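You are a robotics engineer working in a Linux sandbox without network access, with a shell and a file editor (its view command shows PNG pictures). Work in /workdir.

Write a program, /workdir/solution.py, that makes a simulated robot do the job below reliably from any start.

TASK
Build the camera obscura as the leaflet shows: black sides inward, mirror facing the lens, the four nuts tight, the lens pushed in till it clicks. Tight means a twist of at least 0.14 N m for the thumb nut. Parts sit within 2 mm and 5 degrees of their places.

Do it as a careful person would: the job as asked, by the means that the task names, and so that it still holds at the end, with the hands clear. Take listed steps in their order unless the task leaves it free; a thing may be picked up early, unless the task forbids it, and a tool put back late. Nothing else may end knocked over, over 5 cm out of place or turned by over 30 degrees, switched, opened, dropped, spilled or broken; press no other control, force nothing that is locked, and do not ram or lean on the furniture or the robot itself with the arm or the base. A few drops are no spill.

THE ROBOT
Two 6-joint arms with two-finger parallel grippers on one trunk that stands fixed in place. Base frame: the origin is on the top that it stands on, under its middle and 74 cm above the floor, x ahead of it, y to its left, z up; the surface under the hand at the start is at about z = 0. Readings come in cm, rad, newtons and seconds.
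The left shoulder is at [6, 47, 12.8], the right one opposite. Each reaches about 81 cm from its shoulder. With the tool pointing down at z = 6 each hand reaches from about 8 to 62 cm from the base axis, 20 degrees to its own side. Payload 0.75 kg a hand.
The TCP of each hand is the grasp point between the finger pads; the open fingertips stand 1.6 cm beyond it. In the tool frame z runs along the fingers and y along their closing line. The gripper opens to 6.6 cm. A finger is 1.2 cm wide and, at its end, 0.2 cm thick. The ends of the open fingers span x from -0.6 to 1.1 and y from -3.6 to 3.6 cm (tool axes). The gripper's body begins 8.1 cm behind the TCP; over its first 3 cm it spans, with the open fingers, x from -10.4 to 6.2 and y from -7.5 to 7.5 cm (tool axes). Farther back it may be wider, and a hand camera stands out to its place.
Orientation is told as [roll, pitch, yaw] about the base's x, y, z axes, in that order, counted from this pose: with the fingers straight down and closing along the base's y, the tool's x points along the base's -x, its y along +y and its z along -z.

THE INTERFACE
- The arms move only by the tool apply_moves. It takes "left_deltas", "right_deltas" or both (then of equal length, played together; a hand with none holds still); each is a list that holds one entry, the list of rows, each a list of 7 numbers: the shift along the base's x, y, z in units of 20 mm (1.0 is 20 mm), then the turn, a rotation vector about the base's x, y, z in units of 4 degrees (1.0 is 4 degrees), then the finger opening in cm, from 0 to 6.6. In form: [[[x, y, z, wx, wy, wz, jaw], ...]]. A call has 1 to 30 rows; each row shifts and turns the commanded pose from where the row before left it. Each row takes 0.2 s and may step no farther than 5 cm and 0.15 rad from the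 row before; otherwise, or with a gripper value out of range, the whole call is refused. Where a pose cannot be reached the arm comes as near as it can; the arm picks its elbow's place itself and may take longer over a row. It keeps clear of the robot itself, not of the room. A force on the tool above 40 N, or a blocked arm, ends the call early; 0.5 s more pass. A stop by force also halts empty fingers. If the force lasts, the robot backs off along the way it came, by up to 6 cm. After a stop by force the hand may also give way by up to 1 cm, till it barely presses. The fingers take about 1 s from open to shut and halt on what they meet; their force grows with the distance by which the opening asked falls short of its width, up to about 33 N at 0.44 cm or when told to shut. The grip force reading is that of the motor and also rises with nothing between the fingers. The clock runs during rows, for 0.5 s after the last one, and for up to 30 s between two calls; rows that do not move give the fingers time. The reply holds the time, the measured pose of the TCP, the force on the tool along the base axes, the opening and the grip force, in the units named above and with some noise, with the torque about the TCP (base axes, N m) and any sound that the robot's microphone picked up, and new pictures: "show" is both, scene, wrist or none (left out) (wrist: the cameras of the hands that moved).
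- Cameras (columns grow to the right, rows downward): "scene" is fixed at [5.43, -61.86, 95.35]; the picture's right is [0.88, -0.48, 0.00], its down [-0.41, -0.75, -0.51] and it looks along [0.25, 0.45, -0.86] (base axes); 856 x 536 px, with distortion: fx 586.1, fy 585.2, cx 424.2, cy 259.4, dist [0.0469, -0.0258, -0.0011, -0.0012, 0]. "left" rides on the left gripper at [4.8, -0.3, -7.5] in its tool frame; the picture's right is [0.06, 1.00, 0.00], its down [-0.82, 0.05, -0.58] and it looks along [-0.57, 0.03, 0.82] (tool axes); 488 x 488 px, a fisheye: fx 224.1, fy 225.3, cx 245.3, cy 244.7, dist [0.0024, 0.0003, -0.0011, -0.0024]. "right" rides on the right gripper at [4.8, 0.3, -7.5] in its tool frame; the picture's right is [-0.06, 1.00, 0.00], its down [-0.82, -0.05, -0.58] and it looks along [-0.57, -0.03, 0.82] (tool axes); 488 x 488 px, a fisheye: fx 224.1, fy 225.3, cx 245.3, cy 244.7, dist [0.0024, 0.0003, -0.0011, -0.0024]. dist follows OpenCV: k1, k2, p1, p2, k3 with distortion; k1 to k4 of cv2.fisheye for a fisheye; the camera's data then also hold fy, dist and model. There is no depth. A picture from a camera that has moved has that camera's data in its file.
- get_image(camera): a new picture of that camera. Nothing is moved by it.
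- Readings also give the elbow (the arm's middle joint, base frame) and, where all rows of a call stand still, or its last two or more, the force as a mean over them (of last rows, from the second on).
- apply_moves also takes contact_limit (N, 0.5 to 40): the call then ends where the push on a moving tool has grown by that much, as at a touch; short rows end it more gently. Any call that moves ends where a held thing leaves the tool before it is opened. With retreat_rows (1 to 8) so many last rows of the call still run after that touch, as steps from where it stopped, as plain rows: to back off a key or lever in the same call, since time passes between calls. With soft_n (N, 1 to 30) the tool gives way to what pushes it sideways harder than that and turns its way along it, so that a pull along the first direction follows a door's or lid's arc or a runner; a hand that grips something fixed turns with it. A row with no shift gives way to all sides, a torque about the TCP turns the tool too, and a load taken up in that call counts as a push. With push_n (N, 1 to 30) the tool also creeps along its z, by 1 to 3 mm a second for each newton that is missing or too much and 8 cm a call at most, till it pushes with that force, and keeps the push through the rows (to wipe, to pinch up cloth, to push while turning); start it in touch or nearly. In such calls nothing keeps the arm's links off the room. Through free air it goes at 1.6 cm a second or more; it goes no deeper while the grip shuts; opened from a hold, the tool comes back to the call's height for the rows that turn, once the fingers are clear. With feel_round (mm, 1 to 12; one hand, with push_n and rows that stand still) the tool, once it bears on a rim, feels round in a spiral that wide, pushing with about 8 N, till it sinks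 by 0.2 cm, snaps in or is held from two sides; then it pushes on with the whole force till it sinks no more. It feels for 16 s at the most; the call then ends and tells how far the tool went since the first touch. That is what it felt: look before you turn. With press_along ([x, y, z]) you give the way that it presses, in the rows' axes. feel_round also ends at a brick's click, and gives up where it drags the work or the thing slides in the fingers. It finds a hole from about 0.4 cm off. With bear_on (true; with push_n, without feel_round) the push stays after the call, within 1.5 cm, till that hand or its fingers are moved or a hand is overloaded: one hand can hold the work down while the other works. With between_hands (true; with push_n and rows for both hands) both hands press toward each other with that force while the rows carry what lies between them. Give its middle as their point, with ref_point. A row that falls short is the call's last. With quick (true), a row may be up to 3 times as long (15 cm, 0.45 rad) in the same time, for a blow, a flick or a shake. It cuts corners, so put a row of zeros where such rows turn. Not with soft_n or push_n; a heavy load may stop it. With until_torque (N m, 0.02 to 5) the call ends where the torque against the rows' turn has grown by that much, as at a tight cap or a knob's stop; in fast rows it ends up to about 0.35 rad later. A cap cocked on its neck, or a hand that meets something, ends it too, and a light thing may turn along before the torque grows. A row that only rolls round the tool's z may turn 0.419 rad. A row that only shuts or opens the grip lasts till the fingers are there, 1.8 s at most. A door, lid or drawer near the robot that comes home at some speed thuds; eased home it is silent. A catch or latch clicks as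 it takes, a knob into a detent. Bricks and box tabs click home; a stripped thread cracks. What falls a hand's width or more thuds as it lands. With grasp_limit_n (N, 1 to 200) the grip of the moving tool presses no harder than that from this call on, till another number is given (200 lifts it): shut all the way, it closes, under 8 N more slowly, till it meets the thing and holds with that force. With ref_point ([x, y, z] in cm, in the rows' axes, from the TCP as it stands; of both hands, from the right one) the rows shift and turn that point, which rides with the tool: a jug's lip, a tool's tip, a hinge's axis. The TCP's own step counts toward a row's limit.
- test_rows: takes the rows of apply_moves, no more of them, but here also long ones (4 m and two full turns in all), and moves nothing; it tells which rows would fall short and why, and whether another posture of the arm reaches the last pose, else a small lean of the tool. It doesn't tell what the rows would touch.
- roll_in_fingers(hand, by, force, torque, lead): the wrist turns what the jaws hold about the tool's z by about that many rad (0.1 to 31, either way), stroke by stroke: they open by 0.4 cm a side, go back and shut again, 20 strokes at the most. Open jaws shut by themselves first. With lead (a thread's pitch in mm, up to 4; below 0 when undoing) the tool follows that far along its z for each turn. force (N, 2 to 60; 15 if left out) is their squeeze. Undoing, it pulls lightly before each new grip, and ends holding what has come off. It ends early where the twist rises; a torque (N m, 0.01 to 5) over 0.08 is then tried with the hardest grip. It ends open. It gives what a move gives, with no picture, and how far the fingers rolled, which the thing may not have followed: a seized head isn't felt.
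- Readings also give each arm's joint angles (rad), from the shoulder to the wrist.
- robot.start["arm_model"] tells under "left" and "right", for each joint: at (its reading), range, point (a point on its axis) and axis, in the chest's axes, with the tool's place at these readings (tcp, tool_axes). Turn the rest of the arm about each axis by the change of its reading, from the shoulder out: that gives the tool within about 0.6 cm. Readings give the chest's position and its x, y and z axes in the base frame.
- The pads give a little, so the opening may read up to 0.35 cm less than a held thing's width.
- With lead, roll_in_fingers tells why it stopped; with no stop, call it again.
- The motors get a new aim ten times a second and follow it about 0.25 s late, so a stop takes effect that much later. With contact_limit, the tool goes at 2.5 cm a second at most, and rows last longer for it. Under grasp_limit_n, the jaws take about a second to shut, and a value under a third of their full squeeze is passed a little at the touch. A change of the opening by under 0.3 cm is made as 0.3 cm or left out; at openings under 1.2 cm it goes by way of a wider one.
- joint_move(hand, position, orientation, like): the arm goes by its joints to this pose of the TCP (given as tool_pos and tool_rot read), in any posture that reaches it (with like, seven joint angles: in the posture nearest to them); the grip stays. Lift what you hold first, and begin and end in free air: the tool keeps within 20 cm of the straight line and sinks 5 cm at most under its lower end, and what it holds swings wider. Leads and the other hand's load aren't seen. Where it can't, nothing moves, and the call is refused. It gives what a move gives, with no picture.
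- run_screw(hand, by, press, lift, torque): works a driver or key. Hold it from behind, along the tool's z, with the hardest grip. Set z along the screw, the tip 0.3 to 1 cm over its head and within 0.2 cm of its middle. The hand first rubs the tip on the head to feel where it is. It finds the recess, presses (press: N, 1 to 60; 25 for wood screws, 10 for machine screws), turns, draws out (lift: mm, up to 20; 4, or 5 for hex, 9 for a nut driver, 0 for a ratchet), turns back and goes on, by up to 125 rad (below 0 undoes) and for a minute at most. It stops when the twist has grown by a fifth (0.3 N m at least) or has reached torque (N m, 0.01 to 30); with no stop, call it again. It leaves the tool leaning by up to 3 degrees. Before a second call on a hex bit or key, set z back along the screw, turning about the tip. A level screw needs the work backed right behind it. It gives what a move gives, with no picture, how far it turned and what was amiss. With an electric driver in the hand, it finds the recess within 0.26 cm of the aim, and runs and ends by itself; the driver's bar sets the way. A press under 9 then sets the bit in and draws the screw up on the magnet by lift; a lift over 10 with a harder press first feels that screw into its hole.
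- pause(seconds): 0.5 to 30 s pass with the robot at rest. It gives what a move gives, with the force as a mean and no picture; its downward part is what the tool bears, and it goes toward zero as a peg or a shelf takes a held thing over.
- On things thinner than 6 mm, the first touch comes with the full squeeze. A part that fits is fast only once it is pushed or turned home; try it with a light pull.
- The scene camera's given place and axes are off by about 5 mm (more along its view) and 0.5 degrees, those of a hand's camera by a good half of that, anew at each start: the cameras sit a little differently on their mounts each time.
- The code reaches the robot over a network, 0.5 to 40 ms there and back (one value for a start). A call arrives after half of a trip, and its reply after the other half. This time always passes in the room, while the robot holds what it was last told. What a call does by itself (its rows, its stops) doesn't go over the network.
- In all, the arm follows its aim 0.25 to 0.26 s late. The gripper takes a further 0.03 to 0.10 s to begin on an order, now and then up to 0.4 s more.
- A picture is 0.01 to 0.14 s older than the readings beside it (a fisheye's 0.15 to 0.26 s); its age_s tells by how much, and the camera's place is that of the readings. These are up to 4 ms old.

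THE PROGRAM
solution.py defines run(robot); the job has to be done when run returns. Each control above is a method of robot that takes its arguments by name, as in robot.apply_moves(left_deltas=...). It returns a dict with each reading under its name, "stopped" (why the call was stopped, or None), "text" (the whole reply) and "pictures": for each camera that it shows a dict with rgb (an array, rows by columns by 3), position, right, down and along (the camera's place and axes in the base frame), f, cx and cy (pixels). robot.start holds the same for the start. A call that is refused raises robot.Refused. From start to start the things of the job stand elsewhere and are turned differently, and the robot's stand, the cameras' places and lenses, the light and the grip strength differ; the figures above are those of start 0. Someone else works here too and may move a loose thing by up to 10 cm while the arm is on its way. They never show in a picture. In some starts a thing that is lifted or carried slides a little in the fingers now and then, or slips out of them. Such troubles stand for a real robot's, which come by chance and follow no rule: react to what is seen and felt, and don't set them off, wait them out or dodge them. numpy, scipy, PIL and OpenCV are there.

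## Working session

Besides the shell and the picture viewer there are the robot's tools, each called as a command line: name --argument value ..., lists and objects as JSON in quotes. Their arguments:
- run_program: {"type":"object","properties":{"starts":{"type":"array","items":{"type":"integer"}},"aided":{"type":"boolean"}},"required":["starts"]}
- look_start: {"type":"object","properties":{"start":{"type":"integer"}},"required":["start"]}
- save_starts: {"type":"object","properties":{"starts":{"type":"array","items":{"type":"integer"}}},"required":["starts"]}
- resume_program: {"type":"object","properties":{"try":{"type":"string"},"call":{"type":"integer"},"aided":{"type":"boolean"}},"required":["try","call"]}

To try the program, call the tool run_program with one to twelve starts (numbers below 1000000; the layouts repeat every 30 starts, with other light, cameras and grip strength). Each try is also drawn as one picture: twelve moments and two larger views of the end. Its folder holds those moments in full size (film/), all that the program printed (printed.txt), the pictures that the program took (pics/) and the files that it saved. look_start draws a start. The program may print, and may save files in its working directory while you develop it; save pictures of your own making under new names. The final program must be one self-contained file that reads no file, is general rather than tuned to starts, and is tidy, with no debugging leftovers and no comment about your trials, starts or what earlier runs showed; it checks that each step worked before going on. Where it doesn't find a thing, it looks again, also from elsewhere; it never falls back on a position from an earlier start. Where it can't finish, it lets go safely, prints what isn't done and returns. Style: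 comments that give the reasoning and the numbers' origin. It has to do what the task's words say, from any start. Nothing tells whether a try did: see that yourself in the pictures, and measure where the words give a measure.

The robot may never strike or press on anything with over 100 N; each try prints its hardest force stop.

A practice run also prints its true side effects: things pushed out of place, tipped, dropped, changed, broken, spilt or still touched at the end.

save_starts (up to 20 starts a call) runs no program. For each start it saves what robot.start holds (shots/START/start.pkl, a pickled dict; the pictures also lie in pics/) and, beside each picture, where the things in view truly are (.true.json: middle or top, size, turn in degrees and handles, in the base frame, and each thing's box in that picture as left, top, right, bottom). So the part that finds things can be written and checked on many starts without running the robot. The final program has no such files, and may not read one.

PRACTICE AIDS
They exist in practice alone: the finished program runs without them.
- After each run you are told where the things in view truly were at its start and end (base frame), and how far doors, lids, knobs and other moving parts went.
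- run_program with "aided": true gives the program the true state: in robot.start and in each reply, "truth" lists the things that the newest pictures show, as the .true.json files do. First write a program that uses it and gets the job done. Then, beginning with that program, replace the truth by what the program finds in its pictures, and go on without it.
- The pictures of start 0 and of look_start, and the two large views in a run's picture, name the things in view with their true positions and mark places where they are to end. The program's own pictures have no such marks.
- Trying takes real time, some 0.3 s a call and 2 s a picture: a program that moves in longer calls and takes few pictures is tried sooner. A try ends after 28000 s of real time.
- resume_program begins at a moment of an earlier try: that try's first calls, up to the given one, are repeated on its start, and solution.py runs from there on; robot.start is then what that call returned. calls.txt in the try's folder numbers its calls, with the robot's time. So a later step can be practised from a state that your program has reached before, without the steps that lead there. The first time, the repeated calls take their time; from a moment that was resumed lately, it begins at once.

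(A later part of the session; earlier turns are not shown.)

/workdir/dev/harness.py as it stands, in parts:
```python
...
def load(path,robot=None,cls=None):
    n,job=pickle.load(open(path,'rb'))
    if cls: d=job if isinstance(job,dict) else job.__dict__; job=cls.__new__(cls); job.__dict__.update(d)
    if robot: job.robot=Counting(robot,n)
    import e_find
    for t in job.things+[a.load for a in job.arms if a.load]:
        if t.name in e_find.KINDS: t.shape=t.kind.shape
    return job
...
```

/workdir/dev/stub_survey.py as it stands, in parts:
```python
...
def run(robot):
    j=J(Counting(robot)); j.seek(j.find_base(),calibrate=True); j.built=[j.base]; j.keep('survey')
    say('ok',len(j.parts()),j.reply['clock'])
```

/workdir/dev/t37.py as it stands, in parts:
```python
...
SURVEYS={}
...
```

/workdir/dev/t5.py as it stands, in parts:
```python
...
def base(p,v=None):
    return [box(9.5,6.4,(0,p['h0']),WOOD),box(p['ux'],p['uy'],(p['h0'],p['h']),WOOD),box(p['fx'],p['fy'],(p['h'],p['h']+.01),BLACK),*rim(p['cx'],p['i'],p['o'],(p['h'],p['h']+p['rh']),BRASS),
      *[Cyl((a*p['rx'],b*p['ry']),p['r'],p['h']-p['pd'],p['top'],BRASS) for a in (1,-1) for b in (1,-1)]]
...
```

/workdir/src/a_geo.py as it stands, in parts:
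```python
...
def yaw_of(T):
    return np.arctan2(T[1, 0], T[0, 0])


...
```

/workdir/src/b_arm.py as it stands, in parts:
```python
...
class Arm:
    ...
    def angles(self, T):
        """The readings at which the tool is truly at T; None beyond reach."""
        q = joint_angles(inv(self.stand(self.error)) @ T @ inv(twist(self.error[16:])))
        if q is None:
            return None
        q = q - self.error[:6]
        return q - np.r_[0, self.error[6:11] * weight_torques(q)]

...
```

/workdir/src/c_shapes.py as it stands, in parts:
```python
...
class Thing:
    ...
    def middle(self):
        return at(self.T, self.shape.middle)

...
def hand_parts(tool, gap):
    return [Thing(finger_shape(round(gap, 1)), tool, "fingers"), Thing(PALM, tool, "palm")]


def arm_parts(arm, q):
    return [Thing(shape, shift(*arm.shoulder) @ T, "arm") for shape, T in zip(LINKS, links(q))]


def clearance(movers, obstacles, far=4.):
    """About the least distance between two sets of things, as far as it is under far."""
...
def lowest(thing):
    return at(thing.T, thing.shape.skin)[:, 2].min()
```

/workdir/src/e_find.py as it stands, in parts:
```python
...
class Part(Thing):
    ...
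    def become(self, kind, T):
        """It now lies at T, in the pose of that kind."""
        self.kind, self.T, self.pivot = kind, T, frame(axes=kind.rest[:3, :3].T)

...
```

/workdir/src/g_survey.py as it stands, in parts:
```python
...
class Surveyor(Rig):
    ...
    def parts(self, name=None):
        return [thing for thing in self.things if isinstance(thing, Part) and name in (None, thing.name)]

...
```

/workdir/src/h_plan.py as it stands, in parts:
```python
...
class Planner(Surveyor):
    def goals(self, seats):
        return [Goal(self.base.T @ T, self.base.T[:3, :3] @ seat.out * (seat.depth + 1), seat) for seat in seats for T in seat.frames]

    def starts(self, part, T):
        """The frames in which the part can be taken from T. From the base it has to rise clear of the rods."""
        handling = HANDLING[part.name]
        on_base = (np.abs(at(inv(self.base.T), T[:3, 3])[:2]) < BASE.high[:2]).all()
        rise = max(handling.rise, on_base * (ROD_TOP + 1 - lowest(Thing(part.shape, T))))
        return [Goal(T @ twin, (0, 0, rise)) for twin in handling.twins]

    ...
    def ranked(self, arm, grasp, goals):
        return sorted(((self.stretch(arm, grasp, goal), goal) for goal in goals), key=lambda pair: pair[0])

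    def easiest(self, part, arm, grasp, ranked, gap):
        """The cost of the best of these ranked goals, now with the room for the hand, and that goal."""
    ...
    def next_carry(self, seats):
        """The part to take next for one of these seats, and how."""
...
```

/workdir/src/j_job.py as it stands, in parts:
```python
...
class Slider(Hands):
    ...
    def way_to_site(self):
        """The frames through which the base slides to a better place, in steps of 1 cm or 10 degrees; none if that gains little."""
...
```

```bash
cd /workdir/dev; cat > t42.py <<'EOF'
"""why does the planner find no way?"""
from t37 import *
def why(job,part,goals):
    h=HANDLING[part.name]; out=[]
    for tag,gs,gap in (('take',job.starts(part,part.T),h.opening),('put',goals,h.loose)):
        for arm in job.arms:
            reach=[];ok=[]
            for k,(grasp,extra) in enumerate(h.grasps):
                r=job.ranked(arm,grasp,gs)
                if r[0][0]<np.inf:
                    reach.append(k); c,g=job.easiest(part,arm,grasp,r,gap)
                    if g: ok.append('%d:%.1f'%(k,c))
            out.append('    %s %s reach %s ok %s'%(tag,arm.name,reach[:14],ok[:14]))
    return '  %s at %s yaw %.0f\n'%(part.name,part.middle.round(),yaw_of(part.T)/DEG)+'\n'.join(out)
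def one(n):
    job=load(SURVEYS[n],None,J); job.robot=type('R',(),dict(n=0))(); job.said=''
    job.built=[job.base]
    for a in job.arms: a.q=HOME.copy()
    way=job.way_to_site()
    if way: job.base.T=way[-1]
    s='%d %s\n'%(n,job.said)
    for step in STEPS:
        seats=list(step)
        while seats:
            try: part,c=job.next_carry(seats)
            except Trouble as e:
                for part in job.parts(seats[0].name):
                    if part not in job.built: s+=why(job,part,job.goals(seats))+'\n'
                s+='    seat at %s\n'%(job.base.T@seats[0].frames[0])[:3,3].round()
                return s
            part.become(c.goal.kind or KINDS[part.name],c.goal.T)
            if c.goal.seat: job.built.append(part); seats.remove(c.goal.seat)
    return s
if __name__=='__main__':
    with Pool(2) as p:
        for s in p.imap(one,[int(a) for a in sys.argv[1:]]): print(s,flush=True)
EOF
OPENBLAS_NUM_THREADS=1 timeout 570 python t42.py 17 20 0 12 23 26 11 21 5 14 15 22
```

```text
17 site (32 -8 -92) 58 -> (26 -5 98) 26 far 37 
  lens board at [11. 28.  5.] yaw -104
    take left reach [0, 1, 2, 3, 4, 5, 6, 7, 8, 9, 10, 11, 12, 13] ok ['0:0.0', '1:0.1', '2:1.4', '3:0.3', '5:0.7', '7:1.8', '11:1.1', '13:1.3', '15:1.7', '17:2.2']
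    take right reach [7, 17] ok ['7:3.2', '17:2.8']
    put left reach [] ok []
    put right reach [0, 1, 2, 3, 4, 6, 8, 9, 10, 11, 12, 13, 14, 16] ok ['0:0.0', '1:0.3', '2:0.3', '3:1.0', '4:1.0', '6:2.3', '9:0.0', '10:0.3', '11:0.3', '12:1.0', '13:1.1']
    seat at [ 27. -12.   2.]

20 site (35 -8 -84) 76 -> (25 -7 -144) 20 far 21 
  side panel at [42. 14.  5.] yaw -62
    take left reach [0, 1, 2, 4, 6, 8, 9, 10, 11, 12, 14, 16, 18, 19] ok ['0:0.0', '1:0.2', '2:0.1', '4:0.4', '9:0.0', '10:0.1', '11:1.2', '18:0.0', '19:0.3', '20:0.1', '22:0.3', '24:2.3', '27:0.0', '28:0.1']
    take right reach [] ok []
    put left reach [] ok []
    put right reach [0, 1, 2, 3, 4, 6, 8, 9, 10, 11, 12, 13, 14, 16] ok ['0:0.0', '1:0.3', '2:0.7', '3:3.4', '9:0.0', '10:0.3', '11:0.7', '12:1.7', '18:0.0', '19:0.3', '20:0.3', '21:3.5', '22:1.1', '27:0.0']
    seat at [ 27. -11.   2.]

0 site (25 -8 -3) 14 -> (19 -4 7) 9 far 9 
  side panel at [39. 12.  5.] yaw -65
    take left reach [0, 1, 2, 4, 8, 9, 10, 11, 12, 13, 16, 18, 19, 20] ok ['0:0.0', '1:0.1', '2:0.1', '4:0.4', '8:10.0', '9:0.0', '10:0.1', '11:1.1', '12:0.3', '13:5.3', '18:0.0', '19:0.2', '20:0.1', '22:0.3']
    take right reach [7, 17, 25, 35] ok ['17:3.3', '25:3.3', '35:3.6']
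    put left reach [8, 14, 16, 34] ok []
    put right reach [0, 1, 2, 3, 4, 5, 6, 7, 8, 9, 10, 11, 12, 13] ok ['0:0.0', '1:0.3', '2:0.7', '3:1.7', '9:0.0', '10:0.3', '11:0.7', '12:2.5', '18:0.0', '19:0.3', '20:0.3', '21:1.0', '22:1.1', '23:2.7']
    seat at [19. -8.  2.]

12 site (25 -6 -78) 40 -> (20 -3 12) 12 far 20 
  side panel at [34. 16.  5.] yaw -90
    take left reach [0, 1, 2, 3, 4, 5, 6, 8, 9, 10, 11, 12, 13, 14] ok ['0:0.0', '2:0.1', '4:0.4', '6:1.6', '8:3.1', '9:0.0', '10:0.1', '11:0.1', '12:0.5', '13:0.6', '14:1.2', '18:0.0', '19:0.3', '20:0.1']
    take right reach [5, 7, 15, 17, 23, 25, 33, 35] ok []
    put left reach [8, 16] ok []
    put right reach [0, 1, 2, 3, 4, 5, 6, 8, 9, 10, 11, 12, 13, 14] ok ['0:0.0', '1:0.3', '2:0.7', '3:1.8', '9:0.0', '10:0.3', '11:0.7', '12:1.7', '18:0.0', '19:0.3', '20:0.3', '21:1.2', '22:1.1', '23:3.9']
    seat at [21. -7.  2.]

23 site (25 -13 -177) 23 -> (18 2 163) 10 far 21 
  post at [66. 19.  4.] yaw 3
    take left reach [4, 6, 8, 12, 14, 16, 22, 24, 26, 30, 32, 34] ok []
    take right reach [] ok []
    put left reach [0, 1, 2, 3, 4, 5, 7, 9, 10, 11, 12, 13, 15, 17] ok ['0:1.7', '1:0.9', '9:2.0', '11:0.7', '13:1.0', '18:0.5', '19:0.3', '20:4.8', '27:0.6', '28:5.2', '29:0.3', '31:1.0', '33:2.6', '36:0.1']
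    put right reach [1, 3, 5, 7, 11, 13, 15, 17, 23, 25, 35, 39, 47, 49] ok ['1:12.4', '11:13.1', '13:11.3', '57:2.1', '65:2.1', '67:2.7']
    seat at [26.  4.  1.]

26 site (37 -4 -82) 57 -> (21 -4 -172) 17 far 31 
  nut at [ 7. -4.  1.] yaw -7
    take left reach [0, 1, 2, 3, 4, 5, 6, 7, 8] ok []
    take right reach [0, 1, 2, 3, 4, 5, 6, 7, 8] ok []
    put left reach [0] ok ['0:1.3']
    put right reach [0] ok ['0:2.9']
    seat at [27.  1. 10.]

11 site (26 4 -9) 13 -> (20 3 -19) 9 far 8 
  nut at [ 24. -13.   1.] yaw -0
    take left reach [1, 2, 3, 4, 5, 6, 7, 8] ok []
    take right reach [0, 1, 2, 3, 4, 5, 6, 7, 8] ok ['0:0.5', '1:0.1', '2:0.8', '3:0.3', '4:0.3', '6:0.7']
    put left reach [0] ok ['0:0.6']
    put right reach [] ok []
    seat at [14.  9. 10.]

21 site (17 3 94) 8 -> (17 3 64) 6 far 4 
  nut at [30. -3.  1.] yaw 6
    take left reach [0, 1, 2, 3, 4, 5, 6, 7, 8] ok ['1:1.5']
    take right reach [0, 1, 2, 3, 4, 5, 6, 7, 8] ok ['1:0.3', '2:1.7', '3:0.3', '4:0.4', '6:0.7']
    put left reach [0] ok ['0:0.6']
    put right reach [] ok []
    seat at [21. 11. 10.]

5 site (30 14 -87) 14 -> (27 12 -87) 14 far 4 
  post at [ 7. 30.  1.] yaw 16
    take left reach [8, 16, 26, 34] ok []
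    take right reach [] ok []
    put left reach [0, 1, 2, 3, 4, 5, 6, 8, 9, 10, 11, 12, 13, 14] ok ['2:0.3', '4:1.0', '6:2.3', '10:0.3', '12:1.0', '14:2.3', '18:0.0', '19:0.6', '20:0.3', '21:2.6', '22:1.0', '24:2.3', '26:4.3', '27:0.0']
    put right reach [2, 4, 6, 8, 10, 12, 14, 16, 22, 24, 26, 30, 32, 34] ok ['2:12.7', '4:5.6', '6:3.8', '10:12.2', '12:5.3', '14:3.6', '22:9.0', '24:5.1', '26:4.9', '30:8.4', '32:4.8', '38:3.5', '40:1.0', '42:2.3']
    seat at [26.  6.  1.]

14 site (33 10 -81) 23 -> (24 10 -91) 16 far 11 
  screen at [13.  2.  1.] yaw 6
    take left reach [0, 1, 2, 3, 4, 5, 6, 7, 8] ok []
    take right reach [0, 1, 2, 3, 4, 5, 6, 7, 8] ok []
    put left reach [0, 1, 2, 3, 4, 5, 6, 7, 8] ok ['0:1.5', '1:1.6', '2:1.5', '3:2.3', '4:2.3', '5:3.5', '6:3.6', '7:5.6', '8:5.6']
    put right reach [1, 2, 3, 4, 5, 6, 7, 8] ok ['1:4.5', '2:5.3', '3:2.4', '4:2.3', '5:3.5', '6:3.6', '7:7.7', '8:7.7']
    seat at [24.  8. 10.]

15 site (38 -11 -85) 87 -> (31 -0 -5) 35 far 30 
  mirror block at [ 22. -43.   3.] yaw -111
    take left reach [] ok []
    take right reach [0, 1, 2, 3, 4, 5, 6, 7, 8, 9, 10, 11, 12, 13] ok ['6:1.9', '8:3.7', '12:0.8', '19:0.1', '31:1.3', '33:2.4']
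    put left reach [0, 2, 4, 6, 8, 9, 10, 12, 14, 16, 18, 19, 21, 23] ok ['0:3.4', '2:0.6', '9:3.0', '18:3.3', '27:3.6']
    put right reach [0, 1, 2, 4, 6, 8, 9, 10, 11, 12, 14, 16, 18, 20] ok ['0:2.5', '2:0.7', '9:2.2', '18:3.2', '27:2.8']
    seat at [33. -0.  2.]

22 site (16 0 0) 9 -> (17 3 -10) 8 far 7 
  lens at [ 22. -35.   3.] yaw -78
    take left reach [] ok []
    take right reach [0, 1, 2, 3, 4, 5, 6, 7, 8, 9, 10, 11, 12, 13] ok ['0:0.0', '1:0.2', '2:0.2', '3:0.5', '4:0.3', '6:0.7', '8:2.3', '9:0.0', '10:0.2', '11:0.2', '12:0.4', '13:0.4', '14:0.8', '15:0.7']
    put left reach [2, 4, 6, 8, 10, 12, 14, 16] ok []
    put right reach [2, 4, 6, 8, 10, 12, 14, 16] ok []
    seat at [8. 0. 6.]
```

```bash
cd /workdir; cat src/c_shapes.py
```

```text
from b_arm import *

# ---------------------------------------------------------------- shapes

TABLE, WOOD, BRASS, BLACK, PALE, HOLE, ANY = range(7)
# Each stuff's usual colour as a share of the table's; ANY (the mirror, glass) may show anything.
TINT = np.array([[1, 1, 1], [.62, .42, .36], [.75, .6, .25], [.2, .21, .25], [.95, 1, 1.15], [.15, .1, .08], [0, 0, 0]])
# A solid is drawn out along one axis; its outline is given in the two that follow (y, z for x).
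ALONG = {"x": np.eye(3)[:, [1, 2, 0]], "y": np.eye(3)[:, [2, 0, 1]], "z": np.eye(3)}


def following(points):
    return np.roll(points, -1, 0)


class Prism:
    """A convex outline drawn out from low to high; face is (direction, stuff) for one odd face."""

    def __init__(self, outline, low, high, stuff, axis="z", face=None, top=None):
        axes, count = ALONG[axis], len(outline)
        below = np.c_[outline, np.full(count, low)] @ axes.T
        above = np.c_[top or outline, np.full(count, high)] @ axes.T
        sides = unit(np.cross(following(below) - below, above - below))
        sides *= np.sign(sides[0] @ (below[0] - below.mean(0)))
        self.normals = np.vstack([sides, -axes[:, 2], axes[:, 2]])
        self.levels = np.r_[(sides * below).sum(1), -low, high]
        self.stuff = np.full(count + 2, stuff)
        if face:
            self.stuff[np.argmax(self.normals @ face[0])] = face[1]
        self.lines = np.stack([np.vstack([below, above, below]), np.vstack([following(below), following(above), above])], 1)

    def hit(self, eye, rays):
        slope = self.normals @ rays.T
        reach = (self.levels - self.normals @ eye)[:, None] / np.where(np.abs(slope) < 1e-9, 1e-9, slope)
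        enter = np.where(slope < 0, reach, -np.inf)
        face, near = enter.argmax(0), enter.max(0)
        met = (near > 0) & (near < np.where(slope < 0, np.inf, reach).min(0))
        return np.where(met, near, np.inf), self.normals[face], self.stuff[face]

    def distance(self, points):
        return (self.normals @ points.T - self.levels[:, None]).max(0)

    def outline(self, eye):
        return self.lines


class Rod:
    """A cylinder."""

    def __init__(self, middle, radius, low, high, stuff, axis="z"):
        self.axes, self.middle, self.stuff = ALONG[axis], np.array([*middle, 0.]), stuff
        self.radius, self.low, self.high = radius, low, high
        angles = np.arange(24) * np.pi / 12
        rings = [self.point(angles, level) for level in (low, high)]
        self.lines = np.stack([np.vstack(rings), np.vstack([following(ring) for ring in rings])], 1)

    def point(self, angles, level):
        local = np.c_[self.radius * np.cos(angles), self.radius * np.sin(angles), np.full(len(angles), level)]
        return (local + self.middle) @ self.axes.T

    def hit(self, eye, rays):
        eye, rays = eye @ self.axes - self.middle, rays @ self.axes
        a, b = np.square(rays[:, :2]).sum(1) + 1e-12, rays[:, :2] @ eye[:2]
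        square = b * b - a * (eye[:2] @ eye[:2] - self.radius ** 2)
        root = np.sqrt(np.maximum(square, 0))
        ends = np.array([[self.low - eye[2]], [self.high - eye[2]]]) / np.where(np.abs(rays[:, 2]) < 1e-9, 1e-9, rays[:, 2])
        side, near = (-b - root) / a, np.maximum((-b - root) / a, ends.min(0))
        met = (square > 0) & (near > 0) & (near < np.minimum((root - b) / a, ends.max(0)))
        normals = np.where((side >= near)[:, None], (eye + near[:, None] * rays) * [1, 1, 0] / self.radius,
                           -np.sign(rays) * [0, 0, 1])
        return np.where(met, near, np.inf), normals @ self.axes.T, np.full(len(rays), self.stuff)

    def distance(self, points):
        points = points @ self.axes - self.middle
        return np.maximum(norm(points[:, :2]) - self.radius, np.maximum(self.low - points[:, 2], points[:, 2] - self.high))

    def outline(self, eye):
        x, y, _ = eye @ self.axes - self.middle
        if np.hypot(x, y) < 1.2 * self.radius:
            return self.lines
        grazing = np.arctan2(y, x) + np.array([1, -1]) * np.arccos(self.radius / np.hypot(x, y))
        return np.vstack([self.lines, np.stack([self.point(grazing, self.low), self.point(grazing, self.high)], 1)])


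def spread(lines, lengths, step):
    """Points along these lines, one for each step of the given lengths, and the lines' directions there."""
    ends = np.cumsum(lengths)
    places = np.arange(step / 2, ends[-1], step)
    which = np.searchsorted(ends, places)
    way = lines[which, 1] - lines[which, 0]
    return lines[which, 1] - way * ((ends[which] - places) / lengths[which])[:, None], unit(way)


class Shape:
    def __init__(self, *solids):
        self.solids = solids
        lines = np.vstack([solid.lines for solid in solids])
        self.low, self.high = lines.min((0, 1)), lines.max((0, 1))
        self.middle = (self.low + self.high) / 2
        self.radius = norm(lines - self.middle).max()
        self.skin = spread(lines, norm(lines[:, 1] - lines[:, 0]), max(.4, self.radius / 20))[0]

    def distance(self, points):
        """At most the points' distance from the shape; below zero inside it."""
        return np.min([solid.distance(points) for solid in self.solids], 0)


class Thing:
    pivot = EYE

    def __init__(self, shape, T, name=""):
        self.shape, self.T, self.name = shape, T, name

    @property
    def middle(self):
        return at(self.T, self.shape.middle)

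    @property
    def members(self):
        return [self]

    def put(self, T):
        self.T = T


class Group:
    """Things that move as one, in the frame of the first."""
    pivot = EYE

    def __init__(self, *members):
        self.members = list(members)

    @property
    def T(self):
        return self.members[0].T

    def put(self, T):
        change = twist(untwist(T @ inv(self.T)))
        for member in self.members:
            member.T = change @ member.T


def corners(x, y):
    x, y = [(-a, a) if np.isscalar(a) else a for a in (x, y)]
    return [(x[0], y[0]), (x[1], y[0]), (x[1], y[1]), (x[0], y[1])]


def box(x, y, z, stuff, **more):
    """x and y are spans, or half widths about zero."""
    return Prism(corners(x, y), *z, stuff, **more)


def fence(x, inner, outer, z, stuff):
    """Four walls round a square whose middle is at this x."""
    return [box((x - outer, x + outer), y, z, stuff) for y in ((-outer, -inner), (inner, outer))] + \
           [box((x + a, x + b), inner, z, stuff) for a, b in ((-outer, -inner), (inner, outer))]


def panel(half):
    return box(half, .2, (0, PANEL_HEIGHT), WOOD, face=((0, 1, 0), BLACK))


# The kit's parts, measured in close pictures. Each has z = 0 at its underside. The base's -x is the lens end.
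RODS = [(7.2, 4.3), (7.2, -4.3), (-7.2, -4.3), (-7.2, 4.3)]
FLOOR, POCKET, ROD_TOP, PANEL_HEIGHT, BORE, WINDOW, KNOB = 1.8, 1.4, 11., 7.6, 3.8, 2., -3.65
BASE = Shape(box(9.5, 6.4, (0, POCKET), WOOD), box(9.25, 6.15, (POCKET, FLOOR), WOOD), box(6, 4, (FLOOR, FLOOR + .01), BLACK),
             *fence(WINDOW, 2.77, 3.07, (FLOOR, 2.2), BRASS), *[Rod(place, .2, FLOOR, ROD_TOP, BRASS) for place in RODS])
MIRROR = Shape(Prism([(0, -2.7), (0, 2.7), (6.2, 2.7), (.9, -2.7)], -2.7, 2.7, BLACK, "y"),
               Prism([(1, -2.56), (6.02, 2.56), (6.08, 2.56), (1.06, -2.56)], -2.5, 2.5, ANY, "y"))
POST = Shape(*[box(x, y, (0, 8), WOOD) for x, y in (  # grooved on its +x and +y faces
    ((-1.1, .6), (-1.1, .6)), ((.6, 1.1), (-1.1, -.25)), ((-1.1, -.25), (.6, 1.1)), ((.6, 1.1), (.25, 1.1)), ((.25, .6), (.6, 1.1)))],
    Rod((0, 0), .3, -.005, 8.005, HOLE))
SIDE, END = Shape(panel(6.55)), Shape(panel(3.65))
BOARD = Shape(panel(3.65), Rod((BORE, 0), 1.8, -1.2, -.2, BRASS, "y"), Rod((BORE, 0), 1.53, -1.205, .205, ANY, "y"))
PLATE = Shape(*[box(x, y, (0, .8), WOOD) for x, y in (
    ((-8.3, -.6), 5.4), ((4.6, 8.3), 5.4), ((-.6, 4.6), (2.6, 5.4)), ((-.6, 4.6), (-5.4, -2.6)))],
    *fence(WINDOW, 2.98, 3.23, (.8, 1.32), BRASS), Rod((KNOB, 0), .88, 1.4, 2.75, BRASS),
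    *[Rod(place, .3, .75, .805, HOLE) for place in RODS])
NUT = Shape(Rod((0, 0), 1, 0, 1.2, BRASS), Rod((0, 0), .23, 1.1, 1.205, HOLE))
SCREEN = Shape(*fence(0, 2.5, 2.9, (0, 1.4), WOOD), box(2.5, 2.5, (0, .8), PALE))
HOOD = Shape(box((-3.6, -3.33), 3.6, (0, 5.5), BLACK), box((3.33, 3.6), 3.33, (0, 2.15), BLACK),
             *[Prism([(0, -3.33), (0, 3.6), (2, 3.6), (5.5, -1.3), (5.5, -3.33)], *y, BLACK, "y") for y in ((-3.6, -3.33), (3.33, 3.6))])
STAND = Shape(box(3, 3, (0, .75), WOOD), *[box(3, y, (.75, 1.8), WOOD) for y in ((.26, 1.16), (-1.16, -.26))])
# The lens alone has its origin on its axis, where the spigot begins.
LENS = Shape(Rod((0, 0), 1.85, -2.8, 0, BRASS, "x"), Rod((0, 0), 1.95, -3.5, -2.8, BRASS, "x"),
             Rod((0, 0), 1.45, 0, 1.18, BRASS, "x"), Rod((0, 0), 1.59, -3.505, -3.4, BLACK, "x"))
CRADLE = Shape(box((-3.8, .3), 2.8, (0, .6), WOOD), *[box((-3.8, .3), y, (.6, 1.62), WOOD) for y in ((2.04, 2.8), (-2.8, -2.04))])
# The leaflet is an A3 sheet on a wedge, with 1 cm to spare. It is told by its three rows of four brown drawings.
LEAFLET = Shape(Prism([(0, -1), (0, 15), (28, 15), (28, 13.5)], -22.2, 22.2, ANY, "y"))
DRAWN_AT = (3.1, 10.7, 18.6)
DRAWINGS = Shape(*[box((.52 * z - .3, .52 * z + .3), (y - 2, y + 2), (z - 1, z + 1), WOOD) for z in DRAWN_AT for y in (-15.3, -5, 5, 15.6)])

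# The robot, as far as it hides things or could touch them.
TIP = 1.7  # how far the fingers end beyond the TCP
RAIL = box((-4, 3), 8, (-11, -7.9), ANY)  # what the hand's own camera sees of the palm
RAIL_SHAPE = Shape(RAIL)
PALM = Shape(box((-10.4, 6.2), 7.5, (-12, -8.1), ANY), box((3.6, 6), 1.6, (-8.1, -7), ANY), box((-8, 5), 5, (-24, -12), ANY))
LINKS = Shape(box((-3.5, 4), 5.5, (-4, UPPER_ARM + 4), ANY)), Shape(box(4, 4.5, (-4, FOREARM + 3), ANY))
ARM_FOOT = Shape(Rod((0, 0), 11.3, 0, 2, ANY), Rod((0, 0), 7.5, 2, 16, ANY), box((-17, 0), 5, (0, 8), ANY))
MAST = Shape(Rod((0, 0), 4.9, 0, 4.5, ANY), Rod((0, 0), 4.2, 4.5, 6.5, ANY), Rod((0, 0), 3.1, 6.5, 12.5, ANY))
POLE = Shape(Prism(corners((-2, 1.5), 1.7), 10, 60, ANY, top=corners((-19, -15.5), 1.7)))  # leans back from the mast


def fingers(gap):
    """The two tapered blades, and the thicker roots behind them."""
    blades, roots = [], []
    for side in (1, -1):
        def section(x, y):
            return corners(x, side * (gap / 2 + np.array(y)))
        blades.append(Prism(section((-2.36, 1.94), (.585, 2.73)), -4.3, TIP, BLACK, top=section((-.23, .76), (0, .18))))
        roots.append(Prism(section((-2.5, 3.45), (.2, 2.9)), -8.2, -4.3, ANY, top=section((-2.5, 3.3), (.2, 2.8))))
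    return blades, roots


@functools.cache
def finger_shape(gap):
    return Shape(*sum(fingers(gap), []))


def hand_parts(tool, gap):
    return [Thing(finger_shape(round(gap, 1)), tool, "fingers"), Thing(PALM, tool, "palm")]


def arm_parts(arm, q):
    return [Thing(shape, shift(*arm.shoulder) @ T, "arm") for shape, T in zip(LINKS, links(q))]


def clearance(movers, obstacles, far=4.):
    """About the least distance between two sets of things, as far as it is under far."""
    for mover, obstacle in itertools.product(movers, obstacles):
        if norm(mover.middle - obstacle.middle) < mover.shape.radius + obstacle.shape.radius + far:
            for a, b in ((mover, obstacle), (obstacle, mover)):
                points = at(inv(a.T) @ b.T, b.shape.skin)
                near = points[((points > a.shape.low - far) & (points < a.shape.high + far)).all(1)]
                if len(near):
                    far = min(far, a.shape.distance(near).min())
    return far


def lowest(thing):
    return at(thing.T, thing.shape.skin)[:, 2].min()
```

```bash
cd /workdir/dev; cat > t43.py <<'EOF'
import cProfile,pstats,t37
cProfile.run('print(t37.one(19))','/tmp/p.out')
pstats.Stats('/tmp/p.out').sort_stats('cumtime').print_stats(22)
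EOF
OPENBLAS_NUM_THREADS=1 python t43.py | cut -c1-150 | tail -34; ls ../shots/23/pics ../shots/23
```

```text
19 site (33 -1 -98) 20 -> (28 2 -98) 13 far 7 (6s)
    mi:r1/0/56 po:l0/0/76 po:l0/0/60 po:r0/15/78 po:l* po:r0/15/69 si:l0/0/58 si:l1/15/56 en:l4/30/44 le:l0/15/76 to:r1/30/63 nu:r1/0/66 nu:l* nu:l1/0
Thu Dec 31 00:31:06 2026    /tmp/p.out

         14441082 function calls (14440252 primitive calls) in 51.175 seconds

   Ordered by: cumulative time
   List reduced from 287 to 22 due to restriction <22>

   ncalls  tottime  percall  cumtime  percall filename:lineno(function)
        1    0.000    0.000   51.175   51.175 {built-in method builtins.exec}
        1    0.000    0.000   51.175   51.175 <string>:1(<module>)
        1    0.003    0.003   51.175   51.175 /workdir/dev/t37.py:8(one)
       22    0.003    0.000   44.765    2.035 /workdir/src/h_plan.py:230(next_carry)
        8    0.375    0.047   35.505    4.438 /workdir/src/h_plan.py:194(relay)
      122    0.051    0.000   35.280    0.289 /workdir/src/h_plan.py:171(plan)
    10264    0.054    0.000   23.665    0.002 /workdir/src/h_plan.py:159(ranked)
    10576    0.138    0.000   23.621    0.002 {built-in method builtins.sorted}
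    78831    0.113    0.000   23.465    0.000 /workdir/src/h_plan.py:160(<genexpr>)
    68567    1.438    0.000   23.353    0.000 /workdir/src/h_plan.py:137(stretch)
     1879    0.058    0.000   20.781    0.011 /workdir/src/h_plan.py:162(easiest)
     4079    0.159    0.000   20.704    0.005 /workdir/src/h_plan.py:149(tightness)
    76613    1.181    0.000   20.285    0.000 /workdir/src/b_arm.py:94(angles)
    16372    4.337    0.000   18.107    0.001 /workdir/src/c_shapes.py:228(clearance)
       25    0.006    0.000    9.249    0.370 /workdir/src/h_plan.py:188(holds)
    48187    1.952    0.000    7.266    0.000 /workdir/src/b_arm.py:43(weight_torques)
  1030115    5.774    0.000    6.182    0.000 /workdir/src/a_geo.py:59(at)
        1    1.483    1.483    5.673    5.673 /workdir/src/j_job.py:44(way_to_site)
  1150560    5.032    0.000    5.032    0.000 {method 'reduce' of 'numpy.ufunc' objects}
    76613    2.962    0.000    4.428    0.000 /workdir/src/b_arm.py:28(joint_angles)
   492791    1.666    0.000    4.244    0.000 /workdir/src/a_geo.py:63(norm)
   777648    0.503    0.000    3.851    0.000 /workdir/src/c_shapes.py:114(middle)


../shots/23:
pics
start.pkl

../shots/23/pics:
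000_left.json
000_left.png
000_left.true.json
000_right.json
000_right.png
000_right.true.json
000_scene.json
000_scene.png
000_scene.true.json
```

look_start --start 23

```text
clock: 0.0
left_tool_pos: [33.89, 10.31, 24.75]
left_tool_rot: [0.011, 0.009, 0.0]
left_wrist_force: [0.2, -0.1, -0.1]
left_wrist_torque: [0.0, -0.02, 0.01]
left_finger_gap: 6.59
left_grip_force: 0.1
left_joint angles: [0.922, 0.398, 0.0, 0.953, 0.0, 1.805, 0.92]
left_elbow: [16.3, 33.39, 38.2]
right_tool_pos: [32.73, -26.06, 26.49]
right_tool_rot: [-0.005, 0.007, 0.002]
right_wrist_force: [0.3, 0.8, 0.8]
right_wrist_torque: [-0.01, 0.01, 0.02]
right_finger_gap: 6.59
right_grip_force: 0.2
right_joint angles: [0.665, -0.054, 0.0, 1.511, 0.0, 1.693, 0.663]
right_elbow: [9.41, -44.3, 43.08]
chest position: [0.02, 0.01, 12.79]
chest axes: [[1.0, 0.0004, 0.0], [-0.0004, 1.0, 0.0], [0.0, 0.0, 1.0]]
pictures: runs/061_start23/pics/000_scene.png, runs/061_start23/pics/000_right.png, runs/061_start23/pics/000_left.png
```

View /workdir/runs/061_start23/pics/000_scene.png

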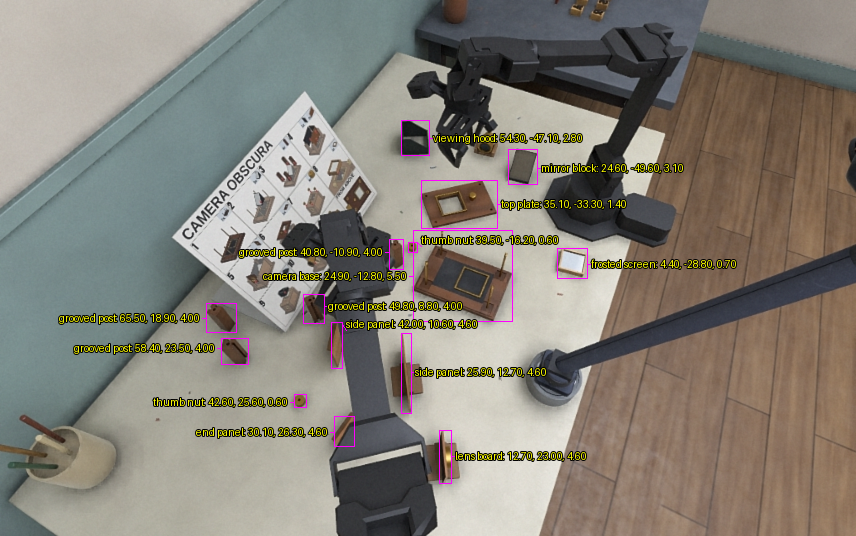

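```bash
cd /workdir/dev; cat > t44.py <<'EOF'
from t37 import *
job=load(SURVEYS[23],None,J); job.built=[job.base]
print([(t.name,t.T[:3,3].round(),round(yaw_of(t.T)/DEG)) for t in job.things if t.name in('leaflet','post')])
p=max(job.parts('post'),key=lambda p:p.middle[0]); h=HANDLING['post']; arm=job.left
for k,(g,c) in enumerate(h.grasps):
    for cost,goal in job.ranked(arm,g,job.starts(p,p.T)):
        if cost<np.inf:
            tool=goal.T@g; f,palm=hand_parts(tool,4); q=arm.angles(tool)
            print(k,'%.1f'%cost,'lean %.0f'%(np.arccos(-g[2,2])/DEG),[(t.name,round(clearance([m],[t]),1),m.name) for t in job.things for m in (f,palm,arm_parts(arm,q)[1]) if t is not p and clearance([m],[t])<1], round(lowest(palm),1))
EOF
python t44.py
```

```text
[('leaflet', array([54., -6.,  0.]), 0), ('post', array([ 41., -11.,   0.]), 64), ('post', array([59., 24.,  0.]), 29), ('post', array([50.,  9.,  0.]), 56), ('post', array([66., 19., -0.]), 3)]
4 1.9 lean 30 [('leaflet', np.float64(-2.1), 'fingers'), ('leaflet', np.float64(-4.1), 'palm'), ('post', np.float64(-0.4), 'fingers')] 7.4
6 0.7 lean 45 [('leaflet', np.float64(-2.1), 'fingers'), ('leaflet', np.float64(-3.7), 'palm'), ('post', np.float64(-1.0), 'fingers'), ('post', np.float64(0.0), 'palm')] 4.9
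8 2.6 lean 60 [('leaflet', np.float64(-2.2), 'fingers'), ('leaflet', np.float64(-1.6), 'palm'), ('post', np.float64(-1.2), 'fingers'), ('post', np.float64(-0.4), 'palm')] 2.3
12 1.5 lean 30 [('leaflet', np.float64(-2.1), 'fingers'), ('leaflet', np.float64(-4.2), 'palm'), ('post', np.float64(-0.1), 'fingers'), ('post', np.float64(0.8), 'palm')] 5.9
14 0.7 lean 45 [('leaflet', np.float64(-2.1), 'fingers'), ('leaflet', np.float64(-3.6), 'palm'), ('post', np.float64(-0.9), 'fingers'), ('post', np.float64(-0.2), 'palm'), ('post', np.float64(0.3), 'palm')] 2.2
16 2.8 lean 60 [('leaflet', np.float64(-2.2), 'fingers'), ('leaflet', np.float64(-1.7), 'palm'), ('post', np.float64(-1.2), 'fingers'), ('post', np.float64(-0.6), 'palm'), ('post', np.float64(0.3), 'palm'), ('side panel', np.float64(-0.2), 'palm')] -1.4
22 2.8 lean 30 [('leaflet', np.float64(-2.0), 'fingers'), ('leaflet', np.float64(-3.5), 'palm')] 10.3
24 0.7 lean 45 [('leaflet', np.float64(-2.1), 'fingers'), ('leaflet', np.float64(-2.8), 'palm'), ('post', np.float64(-0.1), 'fingers')] 7.8
26 2.2 lean 60 [('leaflet', np.float64(-2.1), 'fingers'), ('leaflet', np.float64(-0.3), 'palm'), ('post', np.float64(-1.1), 'fingers')] 5.2
30 2.2 lean 30 [('leaflet', np.float64(-2.0), 'fingers'), ('leaflet', np.float64(-3.6), 'palm')] 8.8
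32 0.7 lean 45 [('leaflet', np.float64(-2.0), 'fingers'), ('leaflet', np.float64(-2.3), 'palm'), ('post', np.float64(0.0), 'fingers'), ('post', np.float64(0.3), 'palm')] 5.1
34 2.4 lean 60 [('leaflet', np.float64(-2.1), 'fingers'), ('leaflet', np.float64(-0.3), 'palm'), ('post', np.float64(-0.8), 'fingers'), ('post', np.float64(0.8), 'palm'), ('post', np.float64(0.3), 'palm')] 1.5
```

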